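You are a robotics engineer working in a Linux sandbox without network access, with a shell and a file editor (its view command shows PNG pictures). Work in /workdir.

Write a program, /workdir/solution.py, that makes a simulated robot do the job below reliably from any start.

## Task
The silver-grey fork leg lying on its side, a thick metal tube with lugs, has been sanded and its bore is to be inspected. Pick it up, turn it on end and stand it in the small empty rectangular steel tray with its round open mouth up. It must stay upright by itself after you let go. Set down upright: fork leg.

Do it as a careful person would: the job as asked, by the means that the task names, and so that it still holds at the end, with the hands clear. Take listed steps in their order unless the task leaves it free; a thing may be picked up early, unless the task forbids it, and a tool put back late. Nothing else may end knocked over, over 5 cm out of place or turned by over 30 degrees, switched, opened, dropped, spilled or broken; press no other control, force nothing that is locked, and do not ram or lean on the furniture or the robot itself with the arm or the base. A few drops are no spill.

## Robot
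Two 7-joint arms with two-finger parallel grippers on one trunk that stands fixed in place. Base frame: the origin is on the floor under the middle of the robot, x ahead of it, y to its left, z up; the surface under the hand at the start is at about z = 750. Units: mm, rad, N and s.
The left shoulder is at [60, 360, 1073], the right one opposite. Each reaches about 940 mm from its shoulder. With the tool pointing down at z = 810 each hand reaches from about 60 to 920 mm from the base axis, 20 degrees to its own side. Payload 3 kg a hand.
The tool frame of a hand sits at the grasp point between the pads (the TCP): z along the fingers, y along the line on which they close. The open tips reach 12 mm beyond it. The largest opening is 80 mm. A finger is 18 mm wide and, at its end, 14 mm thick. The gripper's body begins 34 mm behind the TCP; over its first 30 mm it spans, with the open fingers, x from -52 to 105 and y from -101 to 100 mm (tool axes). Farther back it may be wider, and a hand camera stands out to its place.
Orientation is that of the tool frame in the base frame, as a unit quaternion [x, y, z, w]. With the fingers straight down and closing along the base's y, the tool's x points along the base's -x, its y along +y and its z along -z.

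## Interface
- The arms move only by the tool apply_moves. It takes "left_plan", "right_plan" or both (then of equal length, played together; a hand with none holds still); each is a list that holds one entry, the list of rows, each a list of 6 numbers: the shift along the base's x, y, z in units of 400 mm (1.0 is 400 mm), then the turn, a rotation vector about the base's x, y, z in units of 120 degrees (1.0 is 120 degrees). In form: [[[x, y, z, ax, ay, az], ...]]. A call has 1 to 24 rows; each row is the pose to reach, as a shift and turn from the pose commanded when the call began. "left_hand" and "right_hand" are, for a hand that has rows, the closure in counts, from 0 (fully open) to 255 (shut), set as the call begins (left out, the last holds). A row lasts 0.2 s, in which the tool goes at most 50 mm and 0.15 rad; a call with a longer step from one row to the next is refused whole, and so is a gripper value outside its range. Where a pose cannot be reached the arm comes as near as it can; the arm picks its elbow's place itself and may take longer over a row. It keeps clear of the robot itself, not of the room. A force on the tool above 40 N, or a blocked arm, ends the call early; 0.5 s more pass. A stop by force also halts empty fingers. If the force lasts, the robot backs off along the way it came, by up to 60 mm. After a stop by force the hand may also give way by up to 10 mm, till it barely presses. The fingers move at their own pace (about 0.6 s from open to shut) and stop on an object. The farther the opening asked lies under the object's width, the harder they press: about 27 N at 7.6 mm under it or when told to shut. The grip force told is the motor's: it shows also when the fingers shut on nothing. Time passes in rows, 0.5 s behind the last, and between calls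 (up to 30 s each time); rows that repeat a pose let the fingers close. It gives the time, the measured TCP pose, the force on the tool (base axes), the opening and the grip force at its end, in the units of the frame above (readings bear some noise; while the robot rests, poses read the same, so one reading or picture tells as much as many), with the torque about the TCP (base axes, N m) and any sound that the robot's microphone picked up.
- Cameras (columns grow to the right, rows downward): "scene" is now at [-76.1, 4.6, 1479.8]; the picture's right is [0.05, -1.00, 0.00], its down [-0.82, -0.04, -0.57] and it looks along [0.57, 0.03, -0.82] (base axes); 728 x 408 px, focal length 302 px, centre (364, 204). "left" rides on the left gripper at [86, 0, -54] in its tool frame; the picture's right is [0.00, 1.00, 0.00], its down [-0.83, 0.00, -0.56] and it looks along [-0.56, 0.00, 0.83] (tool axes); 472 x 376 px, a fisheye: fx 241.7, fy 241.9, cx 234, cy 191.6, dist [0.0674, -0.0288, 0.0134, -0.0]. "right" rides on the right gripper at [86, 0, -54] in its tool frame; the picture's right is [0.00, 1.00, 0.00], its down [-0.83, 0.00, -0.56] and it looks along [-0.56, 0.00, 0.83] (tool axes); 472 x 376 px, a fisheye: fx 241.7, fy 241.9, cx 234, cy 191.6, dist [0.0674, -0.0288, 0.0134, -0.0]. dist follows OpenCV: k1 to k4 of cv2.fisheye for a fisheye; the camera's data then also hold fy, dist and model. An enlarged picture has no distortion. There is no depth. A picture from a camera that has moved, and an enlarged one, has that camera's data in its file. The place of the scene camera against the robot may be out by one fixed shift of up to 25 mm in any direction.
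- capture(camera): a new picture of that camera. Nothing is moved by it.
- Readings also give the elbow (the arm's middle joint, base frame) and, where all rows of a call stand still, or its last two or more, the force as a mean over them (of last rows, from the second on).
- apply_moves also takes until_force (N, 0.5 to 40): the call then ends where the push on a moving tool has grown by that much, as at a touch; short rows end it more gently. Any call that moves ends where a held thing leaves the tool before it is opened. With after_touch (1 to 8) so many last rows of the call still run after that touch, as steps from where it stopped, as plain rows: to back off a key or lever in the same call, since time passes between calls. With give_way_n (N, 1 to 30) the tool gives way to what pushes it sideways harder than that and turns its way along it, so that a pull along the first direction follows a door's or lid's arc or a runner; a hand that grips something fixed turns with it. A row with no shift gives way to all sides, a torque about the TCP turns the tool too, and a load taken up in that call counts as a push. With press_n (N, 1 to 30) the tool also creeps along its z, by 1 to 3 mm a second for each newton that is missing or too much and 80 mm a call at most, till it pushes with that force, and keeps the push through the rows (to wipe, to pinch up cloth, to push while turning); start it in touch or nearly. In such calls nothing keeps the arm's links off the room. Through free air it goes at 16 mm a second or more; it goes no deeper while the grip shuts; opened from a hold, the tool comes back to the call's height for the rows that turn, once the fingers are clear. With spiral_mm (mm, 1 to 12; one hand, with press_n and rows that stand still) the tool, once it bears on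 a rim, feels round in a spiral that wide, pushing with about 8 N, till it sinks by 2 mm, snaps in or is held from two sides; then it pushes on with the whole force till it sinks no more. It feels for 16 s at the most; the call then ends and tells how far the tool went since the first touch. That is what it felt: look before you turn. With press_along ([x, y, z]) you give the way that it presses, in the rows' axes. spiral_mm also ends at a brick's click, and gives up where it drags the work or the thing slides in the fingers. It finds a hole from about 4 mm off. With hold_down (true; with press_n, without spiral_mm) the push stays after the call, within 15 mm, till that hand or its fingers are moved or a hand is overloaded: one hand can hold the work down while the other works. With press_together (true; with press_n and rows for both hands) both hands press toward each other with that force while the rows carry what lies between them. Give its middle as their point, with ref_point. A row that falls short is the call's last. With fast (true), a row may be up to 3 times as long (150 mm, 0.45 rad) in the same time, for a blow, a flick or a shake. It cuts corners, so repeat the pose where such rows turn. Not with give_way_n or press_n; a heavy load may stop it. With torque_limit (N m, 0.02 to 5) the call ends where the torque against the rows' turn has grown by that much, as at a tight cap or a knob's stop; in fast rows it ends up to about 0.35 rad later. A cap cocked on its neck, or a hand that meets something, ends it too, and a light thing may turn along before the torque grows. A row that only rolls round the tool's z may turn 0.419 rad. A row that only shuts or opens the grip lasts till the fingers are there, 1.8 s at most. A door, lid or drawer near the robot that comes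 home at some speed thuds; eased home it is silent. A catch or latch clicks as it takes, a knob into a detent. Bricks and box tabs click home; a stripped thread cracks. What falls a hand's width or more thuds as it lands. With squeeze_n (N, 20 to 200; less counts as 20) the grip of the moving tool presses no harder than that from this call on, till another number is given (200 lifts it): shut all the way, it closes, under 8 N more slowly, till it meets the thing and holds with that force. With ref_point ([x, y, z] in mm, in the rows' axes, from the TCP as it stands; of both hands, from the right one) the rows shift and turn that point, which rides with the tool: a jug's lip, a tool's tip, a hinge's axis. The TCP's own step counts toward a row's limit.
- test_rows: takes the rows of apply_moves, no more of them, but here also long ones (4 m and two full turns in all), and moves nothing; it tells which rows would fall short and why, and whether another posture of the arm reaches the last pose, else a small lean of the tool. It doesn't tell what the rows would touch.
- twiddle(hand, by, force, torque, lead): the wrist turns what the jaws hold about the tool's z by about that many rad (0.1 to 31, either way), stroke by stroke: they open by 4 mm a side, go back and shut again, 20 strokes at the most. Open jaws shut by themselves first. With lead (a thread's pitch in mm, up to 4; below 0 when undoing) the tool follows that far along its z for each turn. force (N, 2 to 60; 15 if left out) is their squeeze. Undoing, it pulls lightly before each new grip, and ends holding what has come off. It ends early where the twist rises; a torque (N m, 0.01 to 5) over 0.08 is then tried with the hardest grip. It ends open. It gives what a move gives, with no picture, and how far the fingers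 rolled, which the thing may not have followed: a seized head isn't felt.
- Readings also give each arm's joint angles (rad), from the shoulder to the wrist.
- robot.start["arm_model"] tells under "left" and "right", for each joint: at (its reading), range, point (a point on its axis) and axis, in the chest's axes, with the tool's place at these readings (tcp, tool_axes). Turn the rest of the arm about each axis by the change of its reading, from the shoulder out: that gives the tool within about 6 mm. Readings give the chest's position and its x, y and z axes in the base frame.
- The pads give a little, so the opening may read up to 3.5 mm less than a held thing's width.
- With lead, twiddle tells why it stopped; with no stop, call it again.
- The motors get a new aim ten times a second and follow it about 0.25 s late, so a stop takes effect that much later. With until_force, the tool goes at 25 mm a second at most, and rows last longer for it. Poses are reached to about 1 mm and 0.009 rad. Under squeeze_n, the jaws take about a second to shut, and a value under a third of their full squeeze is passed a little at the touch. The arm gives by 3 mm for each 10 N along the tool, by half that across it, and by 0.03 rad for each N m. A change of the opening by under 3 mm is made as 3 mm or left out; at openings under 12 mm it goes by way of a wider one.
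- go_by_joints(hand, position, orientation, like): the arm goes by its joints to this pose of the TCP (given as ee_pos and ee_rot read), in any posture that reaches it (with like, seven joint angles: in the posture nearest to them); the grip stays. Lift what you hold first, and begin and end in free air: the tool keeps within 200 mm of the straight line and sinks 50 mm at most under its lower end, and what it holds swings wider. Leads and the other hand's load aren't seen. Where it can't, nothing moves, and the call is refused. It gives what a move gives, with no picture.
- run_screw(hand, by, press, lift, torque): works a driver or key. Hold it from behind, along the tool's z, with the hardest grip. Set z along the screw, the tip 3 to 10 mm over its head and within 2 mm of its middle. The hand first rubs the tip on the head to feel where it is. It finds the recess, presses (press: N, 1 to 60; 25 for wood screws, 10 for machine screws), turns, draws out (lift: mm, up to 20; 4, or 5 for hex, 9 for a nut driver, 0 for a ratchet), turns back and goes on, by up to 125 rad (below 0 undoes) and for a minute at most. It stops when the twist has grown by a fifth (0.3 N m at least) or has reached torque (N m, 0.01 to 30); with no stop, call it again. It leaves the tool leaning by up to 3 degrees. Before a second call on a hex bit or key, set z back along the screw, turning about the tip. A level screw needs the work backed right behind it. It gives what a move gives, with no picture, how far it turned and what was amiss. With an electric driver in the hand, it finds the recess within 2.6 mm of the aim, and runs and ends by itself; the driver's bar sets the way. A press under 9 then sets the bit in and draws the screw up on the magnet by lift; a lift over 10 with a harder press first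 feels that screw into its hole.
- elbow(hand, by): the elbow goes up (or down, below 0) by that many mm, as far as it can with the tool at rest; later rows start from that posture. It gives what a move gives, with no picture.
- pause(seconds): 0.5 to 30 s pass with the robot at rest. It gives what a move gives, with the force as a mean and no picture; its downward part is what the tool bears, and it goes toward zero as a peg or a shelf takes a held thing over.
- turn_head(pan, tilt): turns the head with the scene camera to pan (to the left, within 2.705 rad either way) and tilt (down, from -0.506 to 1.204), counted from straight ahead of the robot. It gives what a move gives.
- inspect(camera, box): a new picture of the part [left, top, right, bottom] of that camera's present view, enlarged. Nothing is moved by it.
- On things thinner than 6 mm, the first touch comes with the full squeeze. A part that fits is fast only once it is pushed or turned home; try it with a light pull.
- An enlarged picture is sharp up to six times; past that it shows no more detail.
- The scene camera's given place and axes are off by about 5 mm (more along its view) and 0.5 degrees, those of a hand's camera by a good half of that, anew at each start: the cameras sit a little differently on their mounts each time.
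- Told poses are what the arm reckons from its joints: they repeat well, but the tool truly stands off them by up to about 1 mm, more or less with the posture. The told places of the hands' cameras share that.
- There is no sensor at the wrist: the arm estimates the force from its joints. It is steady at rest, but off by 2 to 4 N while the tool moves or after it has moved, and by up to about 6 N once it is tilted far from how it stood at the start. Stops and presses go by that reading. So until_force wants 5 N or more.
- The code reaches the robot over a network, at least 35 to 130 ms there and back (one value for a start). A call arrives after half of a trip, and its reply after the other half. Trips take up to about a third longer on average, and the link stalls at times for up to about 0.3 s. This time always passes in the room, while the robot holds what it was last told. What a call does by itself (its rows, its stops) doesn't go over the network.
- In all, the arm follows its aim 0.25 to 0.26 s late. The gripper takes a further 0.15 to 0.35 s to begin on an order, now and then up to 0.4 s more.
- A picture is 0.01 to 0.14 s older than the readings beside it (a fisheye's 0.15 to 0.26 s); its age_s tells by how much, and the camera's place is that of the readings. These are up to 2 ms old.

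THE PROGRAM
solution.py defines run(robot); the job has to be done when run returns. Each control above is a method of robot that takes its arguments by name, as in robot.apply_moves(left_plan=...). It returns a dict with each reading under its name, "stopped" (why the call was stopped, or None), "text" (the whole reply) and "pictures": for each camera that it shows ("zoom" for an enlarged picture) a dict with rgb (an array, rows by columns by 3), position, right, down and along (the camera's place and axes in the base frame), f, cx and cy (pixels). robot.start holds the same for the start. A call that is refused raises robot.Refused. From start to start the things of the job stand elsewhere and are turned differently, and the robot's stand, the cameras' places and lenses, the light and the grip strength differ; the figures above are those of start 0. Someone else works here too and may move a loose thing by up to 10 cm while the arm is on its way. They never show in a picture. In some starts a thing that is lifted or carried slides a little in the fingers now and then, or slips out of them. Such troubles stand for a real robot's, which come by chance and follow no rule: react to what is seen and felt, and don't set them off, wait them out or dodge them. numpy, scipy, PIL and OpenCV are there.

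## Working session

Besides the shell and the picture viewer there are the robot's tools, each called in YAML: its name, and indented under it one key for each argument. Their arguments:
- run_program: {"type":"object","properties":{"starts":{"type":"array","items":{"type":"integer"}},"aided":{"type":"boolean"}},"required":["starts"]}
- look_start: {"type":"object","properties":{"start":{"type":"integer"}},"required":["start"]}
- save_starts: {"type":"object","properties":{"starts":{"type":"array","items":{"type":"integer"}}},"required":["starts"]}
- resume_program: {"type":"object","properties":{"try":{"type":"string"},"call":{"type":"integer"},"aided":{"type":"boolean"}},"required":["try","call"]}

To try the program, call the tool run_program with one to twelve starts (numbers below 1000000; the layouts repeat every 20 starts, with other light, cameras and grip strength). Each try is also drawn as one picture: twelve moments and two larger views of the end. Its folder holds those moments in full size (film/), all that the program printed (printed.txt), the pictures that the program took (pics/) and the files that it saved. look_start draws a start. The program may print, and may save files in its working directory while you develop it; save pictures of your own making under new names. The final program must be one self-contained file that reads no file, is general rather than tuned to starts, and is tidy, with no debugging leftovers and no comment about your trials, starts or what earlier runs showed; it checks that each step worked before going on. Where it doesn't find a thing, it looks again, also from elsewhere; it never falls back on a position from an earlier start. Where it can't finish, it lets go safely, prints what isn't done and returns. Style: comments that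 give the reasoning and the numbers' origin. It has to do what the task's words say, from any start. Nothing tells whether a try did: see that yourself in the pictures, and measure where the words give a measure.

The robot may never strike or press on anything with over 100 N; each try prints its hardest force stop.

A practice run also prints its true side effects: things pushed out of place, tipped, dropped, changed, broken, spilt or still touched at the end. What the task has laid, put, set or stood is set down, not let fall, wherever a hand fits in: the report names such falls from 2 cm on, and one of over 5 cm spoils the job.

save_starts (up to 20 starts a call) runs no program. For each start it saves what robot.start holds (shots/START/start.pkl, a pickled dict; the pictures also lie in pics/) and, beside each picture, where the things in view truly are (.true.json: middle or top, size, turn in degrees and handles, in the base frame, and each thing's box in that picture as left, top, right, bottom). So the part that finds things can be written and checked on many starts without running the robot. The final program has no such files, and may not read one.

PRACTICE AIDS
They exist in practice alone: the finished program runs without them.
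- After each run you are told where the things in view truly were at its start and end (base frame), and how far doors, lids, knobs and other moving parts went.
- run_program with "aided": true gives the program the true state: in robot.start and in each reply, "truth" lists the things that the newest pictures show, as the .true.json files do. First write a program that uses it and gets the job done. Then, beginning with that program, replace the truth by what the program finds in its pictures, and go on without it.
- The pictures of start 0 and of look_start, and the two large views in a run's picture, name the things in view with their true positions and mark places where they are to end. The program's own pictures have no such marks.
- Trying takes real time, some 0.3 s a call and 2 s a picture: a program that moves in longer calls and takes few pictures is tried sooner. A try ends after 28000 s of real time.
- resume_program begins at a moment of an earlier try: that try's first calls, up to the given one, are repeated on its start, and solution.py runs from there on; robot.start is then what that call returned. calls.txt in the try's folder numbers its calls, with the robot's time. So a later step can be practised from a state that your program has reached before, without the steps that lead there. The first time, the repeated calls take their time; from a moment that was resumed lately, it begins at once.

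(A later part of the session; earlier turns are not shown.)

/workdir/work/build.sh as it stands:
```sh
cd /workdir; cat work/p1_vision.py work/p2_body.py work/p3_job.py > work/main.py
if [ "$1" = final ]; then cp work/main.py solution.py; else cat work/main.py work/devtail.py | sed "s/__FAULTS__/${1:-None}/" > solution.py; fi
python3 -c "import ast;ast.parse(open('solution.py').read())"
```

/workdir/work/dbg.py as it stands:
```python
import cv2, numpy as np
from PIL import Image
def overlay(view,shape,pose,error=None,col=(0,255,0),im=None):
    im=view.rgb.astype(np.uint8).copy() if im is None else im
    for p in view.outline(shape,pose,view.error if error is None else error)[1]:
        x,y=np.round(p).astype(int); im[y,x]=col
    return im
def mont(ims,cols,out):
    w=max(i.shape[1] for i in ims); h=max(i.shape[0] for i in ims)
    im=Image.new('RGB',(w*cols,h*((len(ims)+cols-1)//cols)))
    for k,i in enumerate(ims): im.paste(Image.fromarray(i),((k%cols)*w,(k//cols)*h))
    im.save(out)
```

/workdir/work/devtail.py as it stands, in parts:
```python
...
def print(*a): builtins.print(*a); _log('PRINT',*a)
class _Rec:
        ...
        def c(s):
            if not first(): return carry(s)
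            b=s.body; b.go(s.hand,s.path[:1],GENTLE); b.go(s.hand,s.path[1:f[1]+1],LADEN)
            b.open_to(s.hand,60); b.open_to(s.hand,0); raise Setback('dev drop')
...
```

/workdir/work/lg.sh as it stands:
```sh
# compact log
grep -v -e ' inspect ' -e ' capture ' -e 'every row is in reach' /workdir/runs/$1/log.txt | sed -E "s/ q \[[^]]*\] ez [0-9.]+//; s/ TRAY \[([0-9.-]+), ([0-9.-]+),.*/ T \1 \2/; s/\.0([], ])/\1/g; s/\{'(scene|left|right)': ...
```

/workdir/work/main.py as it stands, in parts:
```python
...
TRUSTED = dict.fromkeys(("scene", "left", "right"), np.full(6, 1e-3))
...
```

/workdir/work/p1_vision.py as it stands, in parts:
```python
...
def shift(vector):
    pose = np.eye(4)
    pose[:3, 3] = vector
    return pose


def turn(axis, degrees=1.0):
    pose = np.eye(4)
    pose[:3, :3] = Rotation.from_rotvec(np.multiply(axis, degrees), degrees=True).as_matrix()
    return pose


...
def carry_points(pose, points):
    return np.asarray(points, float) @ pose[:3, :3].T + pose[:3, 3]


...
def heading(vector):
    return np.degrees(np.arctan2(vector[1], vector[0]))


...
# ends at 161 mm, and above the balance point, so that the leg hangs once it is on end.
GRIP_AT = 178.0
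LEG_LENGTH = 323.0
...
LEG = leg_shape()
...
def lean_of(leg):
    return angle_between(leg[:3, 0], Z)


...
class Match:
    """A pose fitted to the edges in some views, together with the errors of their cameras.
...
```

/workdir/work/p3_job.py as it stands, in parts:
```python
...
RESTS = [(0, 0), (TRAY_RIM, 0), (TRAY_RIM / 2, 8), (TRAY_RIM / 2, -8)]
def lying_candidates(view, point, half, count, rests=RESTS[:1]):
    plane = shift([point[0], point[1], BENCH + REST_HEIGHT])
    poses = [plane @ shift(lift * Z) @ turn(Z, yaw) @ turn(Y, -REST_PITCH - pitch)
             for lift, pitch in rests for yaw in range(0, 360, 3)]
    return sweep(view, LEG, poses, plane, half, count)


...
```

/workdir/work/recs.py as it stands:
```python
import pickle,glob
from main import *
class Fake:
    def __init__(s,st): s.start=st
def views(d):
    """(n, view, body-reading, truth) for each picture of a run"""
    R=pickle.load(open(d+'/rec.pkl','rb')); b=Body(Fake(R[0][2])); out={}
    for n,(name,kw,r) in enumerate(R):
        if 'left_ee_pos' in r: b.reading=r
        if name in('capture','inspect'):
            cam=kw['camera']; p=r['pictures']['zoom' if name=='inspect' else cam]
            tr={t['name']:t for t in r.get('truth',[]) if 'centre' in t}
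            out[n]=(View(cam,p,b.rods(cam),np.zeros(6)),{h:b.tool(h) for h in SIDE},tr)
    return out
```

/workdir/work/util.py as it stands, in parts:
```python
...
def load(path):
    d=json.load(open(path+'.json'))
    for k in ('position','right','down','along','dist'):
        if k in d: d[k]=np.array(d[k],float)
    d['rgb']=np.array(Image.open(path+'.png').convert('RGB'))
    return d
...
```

run_program:
  starts: [1,4,19]
  aided: true

```text
start 1: the program ran to its end; ended at 212 s after 123 calls; force stops 0; side effects: none; picture: runs/011_start1/film.png
truly, at the start (base frame, mm): fork leg middle [775.0, 96.0, 772.0], turned -103.0 degrees; small steel tray top [500.0, -391.0, 754.0], turned 151.0 degrees; small steel tray middle [500.0, -391.0, 766.0], turned 151.0 degrees; wrench battery middle [742.0, -459.0, 784.0], turned -133.0 degrees; wrench battery release key middle [713.0, -506.0, 783.0], turned to -0.0 degrees (shut 0.0, open 12.0); wrench trigger middle [805.0, -552.0, 783.0], slid to -0.0 (shut 0.0, open 7.0); impact wrench middle [813.0, -550.0, 783.0], turned -133.0 degrees; 14 mm socket middle [722.0, 369.0, 769.0], turned -90.0 degrees; emery cloth strip middle [864.0, 5.0, 757.0], its own corners [[798.0, 48.0, 757.0], [906.0, -58.0, 756.0], [927.0, -41.0, 757.0], [819.0, 66.0, 757.0]], 100% lying open; red screwdriver middle [677.0, 430.0, 770.0], turned -32.0 degrees; wrench anvil middle [784.0, -664.0, 781.0], turned to 0.0 degrees (shut 0.0, open 360.0); round red rag middle [871.0, -6.0, 753.0], its own corners [[777.0, 38.0, 753.0], [829.0, -97.0, 753.0], [961.0, -48.0, 753.0], [915.0, 87.0, 753.0]], 100% lying open
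truly, at the end (base frame, mm): fork leg middle [776.0, 98.0, 772.0], turned -101.0 degrees; small steel tray top [500.0, -391.0, 754.0], turned 151.0 degrees; emery cloth strip middle [867.0, 4.0, 757.0], its own corners [[802.0, 48.0, 757.0], [908.0, -61.0, 756.0], [929.0, -43.0, 757.0], [823.0, 65.0, 757.0]], 100% lying open; round red rag middle [871.0, -6.0, 753.0], its own corners [[777.0, 38.0, 753.0], [829.0, -97.0, 753.0], [961.0, -48.0, 753.0], [915.0, 87.0, 753.0]], 100% lying open; 14 mm socket middle [722.0, 369.0, 769.0], turned -90.0 degrees; blue pliers middle [773.0, 442.0, 764.0], turned 16.0 degrees; red screwdriver middle [677.0, 430.0, 770.0], turned -32.0 degrees; T-handle socket wrench middle [788.0, 427.0, 765.0], turned -149.0 degrees; blue pliers handle middle [750.0, 457.0, 763.0], turned to -0.0 degrees (shut 0.0, open 30.0); club hammer middle [812.0, 507.0, 789.0], turned -163.0 degrees; 10 mm spanner middle [837.0, 443.0, 756.0], turned -143.0 degrees
truly, parts that move: wrench battery release key turns from 0 (shut) to 12 (open) degrees: -0 at the start, -0 to -0 on the way, -0 at the end; wrench trigger slides from 0 (shut) to 7 (open) mm: -0 at the start, -0 to -0 on the way, -0 at the end; wrench anvil turns from 0 (shut) to 360 (open) degrees: 0 at the start, 0 to 0 on the way, 0 at the end; blue pliers handle turns from 0 (shut) to 30 (open) degrees: 0 at the start, 0 to 0 on the way, -0 at the end
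at 179 deep 0 None F 25.1 gap 39.0: (-18,0,1) (-18,3,12) (-17,6,16) (-17,6,17)
at 173 deep 0 None F 25.2 gap 39.0: (-12,0,1) (-11,1,4) (-11,2,7) (-11,1,7)
at 179 deep 5 None F 25.5 gap 39.0: (-18,-5,1) (-18,-2,12) (-18,-1,14) (-18,-1,13)
at 173 deep 5 None F 25.4 gap 39.0: (-11,-5,1) (-12,-5,1) (-12,-4,1) (-11,-5,1)
at 179 deep 0 None F 24.6 gap 39.0: (-18,0,1) (-18,3,10) (-17,6,16) (-17,5,16)
at 173 deep 0 None F 25.1 gap 39.0: (-12,0,1) (-12,0,4) (-12,1,4) (-12,1,4)
at 179 deep 5 None F 24.8 gap 39.0: (-18,-5,1) (-18,-1,12) (-18,-1,14) (-18,-0,14)
at 173 deep 5 None F 24.7 gap 39.0: (-12,-5,1) (-12,-3,3) (-12,-2,11) (-12,-2,11)

start 4: the program ran to its end; ended at 220 s after 123 calls; force stops 0; side effects: none; picture: runs/011_start4/film.png
truly, at the start (base frame, mm): fork leg middle [775.0, 146.0, 772.0], turned -103.0 degrees; small steel tray top [518.0, -348.0, 754.0], turned -24.0 degrees; small steel tray middle [518.0, -348.0, 766.0], turned -24.0 degrees; wrench battery middle [742.0, -409.0, 784.0], turned -133.0 degrees; wrench battery release key middle [713.0, -456.0, 783.0], turned to -0.0 degrees (shut 0.0, open 12.0); wrench trigger middle [805.0, -502.0, 783.0], slid to -0.0 (shut 0.0, open 7.0); impact wrench middle [813.0, -500.0, 783.0], turned -133.0 degrees; wrench anvil middle [784.0, -614.0, 781.0], turned to 0.0 degrees (shut 0.0, open 360.0); emery cloth strip middle [864.0, 55.0, 757.0], its own corners [[798.0, 98.0, 757.0], [906.0, -8.0, 756.0], [927.0, 9.0, 757.0], [819.0, 116.0, 757.0]], 100% lying open; 14 mm socket middle [722.0, 419.0, 769.0], turned -90.0 degrees
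truly, at the end (base frame, mm): fork leg middle [775.0, 146.0, 772.0], turned -101.0 degrees; small steel tray top [518.0, -348.0, 754.0], turned -24.0 degrees; emery cloth strip middle [868.0, 53.0, 757.0], its own corners [[803.0, 97.0, 757.0], [909.0, -12.0, 756.0], [930.0, 5.0, 757.0], [825.0, 115.0, 757.0]], 100% lying open; round red rag middle [871.0, 44.0, 753.0], its own corners [[777.0, 88.0, 753.0], [829.0, -47.0, 753.0], [961.0, 2.0, 753.0], [915.0, 137.0, 753.0]], 100% lying open; 14 mm socket middle [722.0, 419.0, 769.0], turned -90.0 degrees; blue pliers middle [773.0, 492.0, 764.0], turned 16.0 degrees; red screwdriver middle [677.0, 480.0, 770.0], turned -32.0 degrees; T-handle socket wrench middle [788.0, 477.0, 765.0], turned -149.0 degrees; blue pliers handle middle [750.0, 507.0, 763.0], turned to -0.0 degrees (shut 0.0, open 30.0); club hammer middle [812.0, 557.0, 789.0], turned -163.0 degrees; 10 mm spanner middle [837.0, 493.0, 756.0], turned -143.0 degrees
truly, parts that move: wrench battery release key turns from 0 (shut) to 12 (open) degrees: -0 at the start, -0 to -0 on the way, -0 at the end; wrench trigger slides from 0 (shut) to 7 (open) mm: -0 at the start, -0 to -0 on the way, -0 at the end; wrench anvil turns from 0 (shut) to 360 (open) degrees: 0 at the start, 0 to 0 on the way, 0 at the end; blue pliers handle turns from 0 (shut) to 30 (open) degrees: 0 at the start, 0 to 0 on the way, -0 at the end
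at 179 deep 0 None F 29.8 gap 38.9: (-17,-1,1) (-18,-1,1) (-18,-0,1) (-18,-0,1)
at 173 deep 0 None F 30.5 gap 38.9: (-11,-0,1) (-12,-0,1) (-12,-0,1) (-11,-1,1)
at 179 deep 5 None F 30.3 gap 38.9: (-17,-5,1) (-17,-4,1) (-17,-5,1) (-18,-5,1)
at 173 deep 5 None F 29.4 gap 38.9: (-12,-5,1) (-12,-5,1) (-12,-5,1) (-11,-5,1)
at 179 deep 0 None F 29.6 gap 38.9: (-18,0,1) (-18,1,1) (-17,0,1) (-18,0,1)
at 173 deep 0 None F 29.5 gap 38.9: (-11,0,1) (-12,1,1) (-11,0,1) (-12,1,1)
at 179 deep 5 None F 30.1 gap 38.9: (-18,-5,1) (-17,-5,2) (-18,-4,1) (-18,-5,1)
at 173 deep 5 None F 29.9 gap 38.9: (-12,-5,1) (-11,24,1) (-10,26,8) (-10,26,10)

start 19: the program ran to its end; ended at 204 s after 117 calls; force stops 0; side effects: none; picture: runs/011_start19/film.png
truly, at the start (base frame, mm): fork leg middle [725.0, 146.0, 772.0], turned -103.0 degrees; small steel tray top [491.0, -216.0, 754.0], turned 83.0 degrees; small steel tray middle [491.0, -216.0, 766.0], turned 83.0 degrees; wrench battery middle [692.0, -409.0, 784.0], turned -133.0 degrees; 14 mm socket middle [672.0, 419.0, 769.0], turned -90.0 degrees; red screwdriver middle [627.0, 480.0, 770.0], turned -32.0 degrees; emery cloth strip middle [814.0, 55.0, 757.0], its own corners [[748.0, 98.0, 757.0], [856.0, -8.0, 756.0], [877.0, 9.0, 757.0], [769.0, 116.0, 757.0]], 100% lying open; round red rag middle [821.0, 44.0, 753.0], its own corners [[727.0, 88.0, 753.0], [779.0, -47.0, 753.0], [911.0, 2.0, 753.0], [865.0, 137.0, 753.0]], 100% lying open; blue pliers middle [723.0, 492.0, 764.0], turned 16.0 degrees; T-handle socket wrench middle [738.0, 477.0, 765.0], turned -149.0 degrees; wrench trigger middle [755.0, -502.0, 783.0], slid to -0.0 (shut 0.0, open 7.0); club hammer middle [762.0, 557.0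, 789.0], turned -163.0 degrees; blue pliers handle middle [700.0, 507.0, 763.0], turned to 0.0 degrees (shut 0.0, open 30.0); impact wrench middle [763.0, -500.0, 783.0], turned -133.0 degrees; ratchet handle middle [679.0, 572.0, 804.0], turned -165.0 degrees; tool tray middle [744.0, 523.0, 775.0], turned -143.0 degrees
truly, at the end (base frame, mm): fork leg middle [718.0, 129.0, 772.0], turned -101.0 degrees; small steel tray top [491.0, -216.0, 754.0], turned 83.0 degrees; emery cloth strip middle [825.0, 50.0, 757.0], its own corners [[761.0, 96.0, 757.0], [864.0, -16.0, 756.0], [885.0, 1.0, 757.0], [782.0, 113.0, 757.0]], 100% lying open; round red rag middle [821.0, 44.0, 753.0], its own corners [[728.0, 88.0, 753.0], [779.0, -47.0, 753.0], [911.0, 2.0, 753.0], [865.0, 137.0, 753.0]], 100% lying open; 14 mm socket middle [672.0, 419.0, 769.0], turned -90.0 degrees; small steel tray middle [491.0, -216.0, 766.0], turned 83.0 degrees; blue pliers middle [723.0, 492.0, 764.0], turned 16.0 degrees; red screwdriver middle [627.0, 480.0, 770.0], turned -32.0 degrees; T-handle socket wrench middle [738.0, 477.0, 765.0], turned -149.0 degrees; blue pliers handle middle [700.0, 507.0, 763.0], turned to -0.0 degrees (shut 0.0, open 30.0)
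truly, parts that move: wrench trigger slides from 0 (shut) to 7 (open) mm: -0 at the start, -0 to -0 on the way, -0 at the end; blue pliers handle turns from 0 (shut) to 30 (open) degrees: 0 at the start, 0 to 0 on the way, -0 at the end
at 179 deep 0 None F 21.6 gap 39.0: (-17,0,1) (-17,3,12) (-17,5,16) (-17,5,16)
at 173 deep 0 None F 22.1 gap 39.0: (-11,0,1) (-11,0,2) (-10,62,1)LOST
at 179 deep 5 None F 22.1 gap 39.0: (-18,-5,1) (-19,-1,12) (-18,-0,13) (-19,-0,13)
at 173 deep 5 None F 21.8 gap 39.1: (-13,-5,1) (-14,-5,5) (-13,-4,5) (-13,-4,5)
at 179 deep 0 None F 21.6 gap 39.0: (-18,0,1) (-18,4,12) (-3,100,1)LOST
at 173 deep 0 None F 21.6 gap 39.0: (-11,-0,1) (-11,-0,3) (-11,0,3) (-11,1,3)
at 179 deep 5 None F 21.9 gap 39.0: (-17,-5,1) (-18,-1,12) (-18,-1,14) (-18,1,14)
at 173 deep 5 None F 22.0 gap 39.0: (-11,-5,1) (-11,-4,4) (-11,-4,4) (-11,-3,4)
```

```bash
cd /workdir/work && sh lg.sh 010_start0 | sed -n '20,44p' | cut -c1-170; echo; sh lg.sh 010_start6 | grep -v 'best' | sed -n '14,75p' | cut -c1-130 | grep -v -e ' right ' -e pause | head -50; ls ../runs/010_start0/pics/*.png | sed -n '10,16p'; ls ../runs/010_start6/pics/*.png | sed -n '10,14p'
```

```text
23 pause LEG [653, -136, 781] 165 tilt 92 T 489 -220.0
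24 left 5 {'left_hand': 45} t 54.1 [627.3, -49, 967.6] Fz -1 gap 65.7 0.2 LEG [653, -136, 781] 165 tilt 92 T 489 -220.0
25 left 9 t 56.5 [640, 7, 1024.4] Fz -0.5 gap 65.7 0.1 LEG [653, -136, 781] 165 tilt 92 T 489 -220.0
26 left 19 t 61.7 [330.9, 679.9, 1230.6] Fz 0.1 gap 65.7 0 LEG [653, -136, 781] 165 tilt 92
 best [0.94] [ 483. -228.4 744.2] hd 75.6 lean 89.7 others [0.72 0.65] roll 0 tray_near
 best [0.56] [ 650.5 -164.6 766.2] hd -100.9 lean 90.2 others [0.56 0.5 ] roll 82 lying_leg_near
 best [0.57] [ 650.7 -164.6 766.5] hd -100.5 lean 90.5 others [0.57 0.5 ] roll 82 lying_leg_near
 best [0.39] [860.4 395.3 767.1] hd -144.3 lean 90.2 others [0.38 0.37] roll -83 lying_leg_near
 best [0.57] [ 650. -164.3 766.8] hd -101 lean 89.9 others [0.56 0.51] roll 81 lying_leg_near
 best [0.57] [ 649.7 -164.3 766.7] hd -100.9 lean 90.1 others [0.56 0.5 ] roll 82 lying_leg_near
 best [0.52] [ 319. -393.1 780. ] hd 82.3 lean 101.6 others [0.52 0.51] roll -179 lying_leg_near
 best [0.39] [861.6 395.7 767.2] hd -144.3 lean 90 others [0.39 0.37] roll 97 lying_leg_near
 best [0.35] [773.7 597.3 786.6] hd 25.1 lean 97.9 others [0.35 0.34] roll -87 lying_leg_near
 best [0.57] [339.6 450. 767.5] hd -89 lean 90.7 others [0.57 0.56] roll 90 lying_leg_near
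53 left 13 t 129.5 [450.2, 150.8, 1194.2] Fz -1 gap 65.7 0.1 LEG [653, -136, 781] 165 tilt 92
55 left 14 t 133.7 [330, 680, 1230.2] Fz -0.6 gap 65.7 0 LEG [653, -136, 781] 165 tilt 92
 best [0.64] [ 652. -157.2 773.2] hd -100.1 lean 91.8 others [0.61 0.6 ] roll -15 lying_leg_near
57 left 21 {'left_hand': 45} t 145.6 [570.8, -155.9, 968.9] Fz -0.3 gap 65.7 0 LEG [653, -136, 781] 165 tilt 92 T 489 -220.0
 best [0.43] [ 629. -134. 772.8] hd 78.2 lean 84.2 others [0.42 0.41] roll 89 lying_leg_near
PRINT Setback: the hand camera does not show the leg
59 pause LEG [653, -136, 781] 165 tilt 92 T 489 -220.0
60 left 9 t 153.2 [570.7, -157.1, 1047.9] Fz -0.7 gap 65.7 0.1 LEG [653, -136, 781] 165 tilt 92 T 489 -220.0
61 left 21 t 157.9 [329.6, 679.9, 1229.7] Fz -0.5 gap 65.7 0 LEG [653, -136, 781] 165 tilt 92
 best [0.87] [ 477.3 -229.2 750.7] hd 75.4 lean 90.2 others [0.71 0.66] roll 1 tray_near
 best [0.56] [ 650.2 -164.5 766.4] hd -100.8 lean 90.1 others [0.55 0.51] roll 82 lying_leg_near

21 left 5 {'left_hand': 64} t 50.1 [478.6, -37.7, 978.7] Fz -10.3 gap 59.8 0 stopped in row 1 (left hand): the force on the tool p
22 left 5 {'left_hand': 255} t 52.7 [478.8, -38.2, 979.1] Fz -3.9 gap 46.7 34.2 LEG [496, -43, 920] -124 tilt 20 T 461 -50.0
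PRINT Setback: dev drop
24 left 23 t 59.5 [722.5, 77.5, 877.1] Fz -0.2 gap 45.1 35.1 LEG [755, 126, 858] 180 tilt 68 T 757 172.0
25 left 11 {'until_force': 10} t 63.8 [724.4, 75.5, 800.8] Fz -2.9 gap 41.6 29.9 stopped in row 10 (left hand): the force on the t
26 left 5 {'left_hand': 45} t 67 [724.4, 75.2, 799.1] Fz 1.9 gap 66.2 0 LEG [755, 121, 797] 151 tilt 83 T 768 182.0
27 left 8 t 69.2 [719.4, 75.7, 877.8] Fz -1.1 gap 66.2 0.1 LEG [755, 121, 797] 151 tilt 83 T 768 182.0
28 left 21 t 74.8 [329.9, 680.3, 1227] Fz 0.8 gap 66.2 0 LEG [755, 121, 797] 151 tilt 83
57 left 13 t 146.2 [449.7, 149.7, 1191.4] Fz 1 gap 66.2 0 LEG [755, 121, 797] 151 tilt 83
59 left 14 t 149.7 [329.5, 680.8, 1227.8] Fz 0 gap 66.2 0.1 LEG [755, 121, 797] 151 tilt 83
PRINT Setback: the fork leg was not found
92 left 13 t 250.9 [449.3, 151.5, 1191.2] Fz 0.5 gap 66.2 0.1 LEG [755, 121, 797] 151 tilt 83
94 left 14 t 255.3 [330.1, 681, 1227] Fz 1.4 gap 66.2 0 LEG [755, 121, 797] 151 tilt 83
PRINT Setback: the fork leg was not found
127 left 13 t 363 [449.1, 151.7, 1191.2] Fz 1.1 gap 66.2 0.1 LEG [755, 121, 797] 151 tilt 83
129 left 14 t 366.5 [328.8, 681.7, 1228] Fz -0.5 gap 66.2 0.1 LEG [755, 121, 797] 151 tilt 83
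PRINT Setback: the fork leg was not found
162 left 13 t 471.3 [449.2, 150.8, 1191.3] Fz 1.5 gap 66.2 0 LEG [755, 121, 797] 151 tilt 83
164 left 14 t 475.6 [329.8, 680.2, 1227.8] Fz 0.3 gap 66.2 0.1 LEG [755, 121, 797] 151 tilt 83
PRINT Setback: the fork leg was not found
185 test_rows left hand would fall short: row 1, 2, 3, 4, 5 (row 1: the arm would meet the other arm; short by 173 mm and 0 rad; a
186 test_rows left hand would fall short: row 1, 2, 3, 4, 5 (row 1: the arm would meet the other arm; short by 173 mm and 0 rad; a
187 test_rows left hand would fall short: row 1, 2, 3, 4, 5 (row 1: the arm would meet the other arm; short by 173 mm and 0 rad; a
188 test_rows left hand would fall short: row 1, 2, 3, 4, 5, 6 (row 1: the arm would meet the other arm; short by 193 mm and 0 rad
189 test_rows left hand would fall short: row 1, 2, 3, 4, 5, 6 (row 1: the arm would meet the other arm; short by 193 mm and 0 rad
194 test_rows left hand would fall short: row 1, 2, 3, 4, 5, 6 (row 1: the arm would meet the other arm; short by 193 mm and 0 rad
195 test_rows left hand would fall short: row 1, 2, 3, 4, 5, 6 (row 1: the arm would meet the other arm; short by 193 mm and 0 rad
197 test_rows left hand would fall short: row 1, 2, 3, 4, 5, 6 (row 1: the arm would meet the other arm; short by 193 mm and 0 rad
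198 test_rows left hand would fall short: row 1, 2, 3, 4, 5, 6 (row 1: the arm would meet the other arm; short by 193 mm and 0 rad
200 test_rows left hand would fall short: row 1, 2, 3, 4, 5, 6, 7 (row 1: the arm would meet the other arm; short by 187 mm and 0 
201 test_rows left hand would fall short: row 1, 2, 3, 4, 5, 6, 7 (row 1: the arm would meet the other arm; short by 187 mm and 0 
210 test_rows left hand would fall short: row 1, 2, 3, 4, 5 (row 1: the arm would meet the other arm; short by 173 mm and 0 rad; a
211 test_rows left hand would fall short: row 1, 2, 3, 4, 5, 6, 7 (row 1: the arm would meet the other arm; short by 187 mm and 0 
212 test_rows left hand would fall short: row 1, 2, 3, 4, 5, 6, 7 (row 1: the arm would meet the other arm; short by 187 mm and 0 
../runs/010_start0/pics/037_zoom.png
../runs/010_start0/pics/039_zoom.png
../runs/010_start0/pics/042_zoom.png
../runs/010_start0/pics/045_zoom.png
../runs/010_start0/pics/048_zoom.png
../runs/010_start0/pics/051_zoom.png
../runs/010_start0/pics/053_zoom.png
../runs/010_start6/pics/040_zoom.png
../runs/010_start6/pics/042_zoom.png
../runs/010_start6/pics/045_zoom.png
../runs/010_start6/pics/048_zoom.png
../runs/010_start6/pics/051_zoom.png
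```

View /workdir/runs/010_start6/film.png

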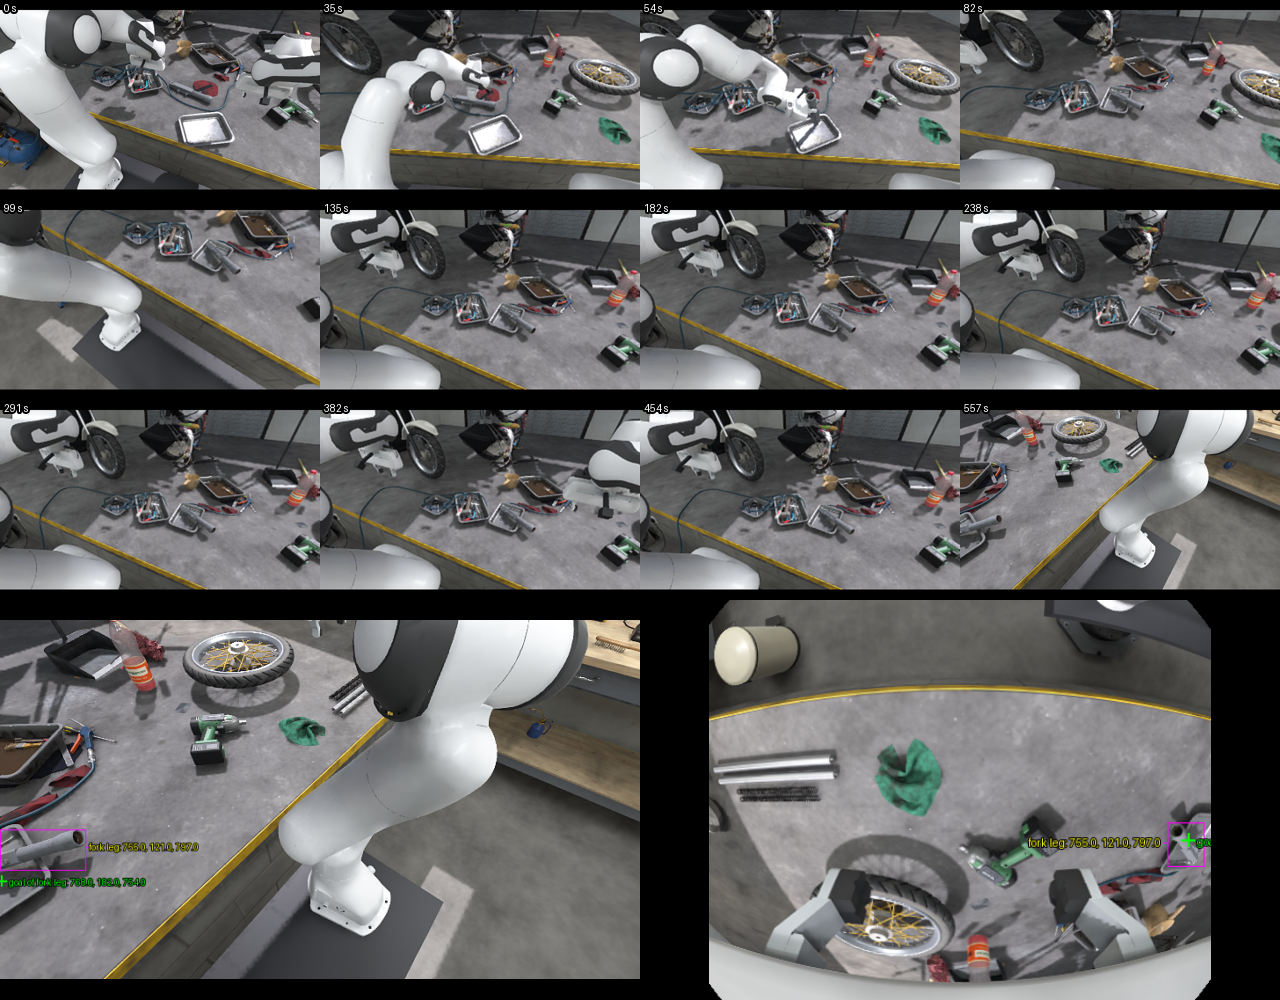

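```bash
cd /workdir/work && cat > t7.py <<'E'
from recs import *
from dbg import *
V=views('../runs/010_start0'); W=views('../runs/010_start6')
ks=sorted(V); print([(k,V[k][0].camera) for k in ks[8:26]])
a=V[32][0].rgb.astype(np.uint8); b=V[58][0].rgb.astype(np.uint8)
mont([a[60:340,180:560],b[20:300,40:420]],2,'a.png')
pickle.dump((V[32][0],V[58][0],V[54][0]),open('fall0.pkl','wb'))
E
python3 t7.py
```

```text
[(32, 'scene'), (34, 'scene'), (36, 'scene'), (38, 'scene'), (40, 'scene'), (42, 'scene'), (44, 'scene'), (46, 'scene'), (48, 'scene'), (50, 'scene'), (52, 'scene'), (54, 'left'), (58, 'left'), (63, 'scene'), (65, 'scene'), (67, 'scene'), (69, 'scene'), (71, 'scene')]
```

View /workdir/work/a.png

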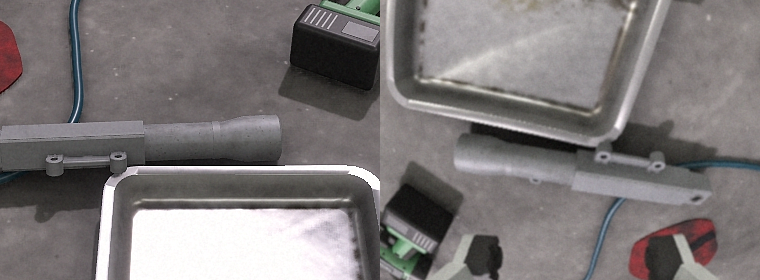

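```bash
cd /workdir/work && sed -i 's/^GRIP_AT = 178.0/GRIP_AT = 175.0/' p1_vision.py && sh build.sh && cat > t8.py <<'E'
from recs import *
from dbg import *
import time
vs=list(pickle.load(open('fall0.pkl','rb')))
W=views('../runs/010_start6'); k=[k for k in sorted(W) if k>28]; 
print([(n,W[n][0].camera) for n in k[:4]])
tests=[(v,np.array([653,-136,781])) for v in vs]+[(W[k[2]][0],np.array([755,121,797])),(W[58][0],np.array([755,121,797]))]
swapped = shift((LEG_LENGTH - 2 * GRIP_AT) * X) @ turn(Z, 180)
ims=[]
for v,p in tests:
    for name,rests,rolls,slack in [('a',RESTS,range(0,360,30),[20,20,8,10,3,10]),('b',[(0,0),(8,-3),(8,3),(32,0),(16,8),(16,-8),(25,14)],range(0,360,30),[20,20,8,10,3,10])]:
        t=time.time(); c=lying_candidates(v,p+[10,-20,0],150,3,rests)
        ms=[Match(LEG,q@s@turn(X,r),np.array(slack),[v],TRUSTED) for _,q in c for s in (np.eye(4),swapped) for r in rolls]
        ms.sort(key=lambda m:-m.score); m=ms[0]; m2=Match(LEG,m.pose,np.array(slack),[v],TRUSTED)
        print(v.camera,name,[(round(s,2),q[:3,3].round().tolist()) for s,q in c[:2]],'%.2f %.2f'%(m.score,m2.score),(carry_points(m2.pose,[-13.5,0,0])-p).round(),'lean %.0f roll %.0f'%(lean_of(m2.pose),heading(m2.pose[2,2:0:-1])),'%.0fs'%(time.time()-t))
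    ims.append(overlay(v,LEG,m2.pose)[:376,:600])
mont(ims,3,'a.png')
E
OMP_NUM_THREADS=1 python3 t8.py
```

```text
[(30, 'scene'), (32, 'scene'), (34, 'scene'), (36, 'scene')]
scene a [(np.float64(0.37), [566.0, -175.0, 804.0]), (np.float64(0.36), [572.0, -154.0, 804.0])] 0.49 0.49 [-95. -48.  31.] lean 85 roll 9 7s
scene b [(np.float64(0.37), [566.0, -175.0, 804.0]), (np.float64(0.36), [572.0, -154.0, 804.0])] 0.49 0.49 [-95. -48.  31.] lean 85 roll 9 8s
left a [(np.float64(0.35), [602.0, -157.0, 788.0]), (np.float64(0.34), [593.0, -139.0, 804.0])] 0.67 0.67 [-2. -0. -1.] lean 92 roll -20 6s
left b [(np.float64(0.35), [602.0, -157.0, 788.0]), (np.float64(0.34), [593.0, -139.0, 804.0])] 0.67 0.67 [-2. -0. -1.] lean 92 roll -20 7s
left a [(np.float64(0.4), [653.0, -157.0, 772.0]), (np.float64(0.36), [638.0, -142.0, 788.0])] 0.66 0.66 [-0. -3. -5.] lean 92 roll -19 6s
left b [(np.float64(0.4), [653.0, -157.0, 772.0]), (np.float64(0.36), [638.0, -142.0, 788.0])] 0.66 0.66 [-0. -3. -5.] lean 92 roll -19 7s
scene a [(np.float64(0.27), [833.0, 250.0, 788.0]), (np.float64(0.27), [896.0, 73.0, 772.0])] 0.50 0.50 [137. -63. -19.] lean 93 roll 60 7s
scene b [(np.float64(0.28), [827.0, 250.0, 797.0]), (np.float64(0.27), [896.0, 73.0, 772.0])] 0.50 0.50 [137. -63. -19.] lean 93 roll 60 8s
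left a [(np.float64(0.27), [872.0, 91.0, 772.0]), (np.float64(0.26), [704.0, 136.0, 772.0])] 0.55 0.55 [122. -18. -25.] lean 91 roll -42 6s
left b [(np.float64(0.27), [758.0, 109.0, 780.0]), (np.float64(0.27), [872.0, 91.0, 772.0])] 0.57 0.57 [ 14.  -2. -13.] lean 89 roll -52 7s
```

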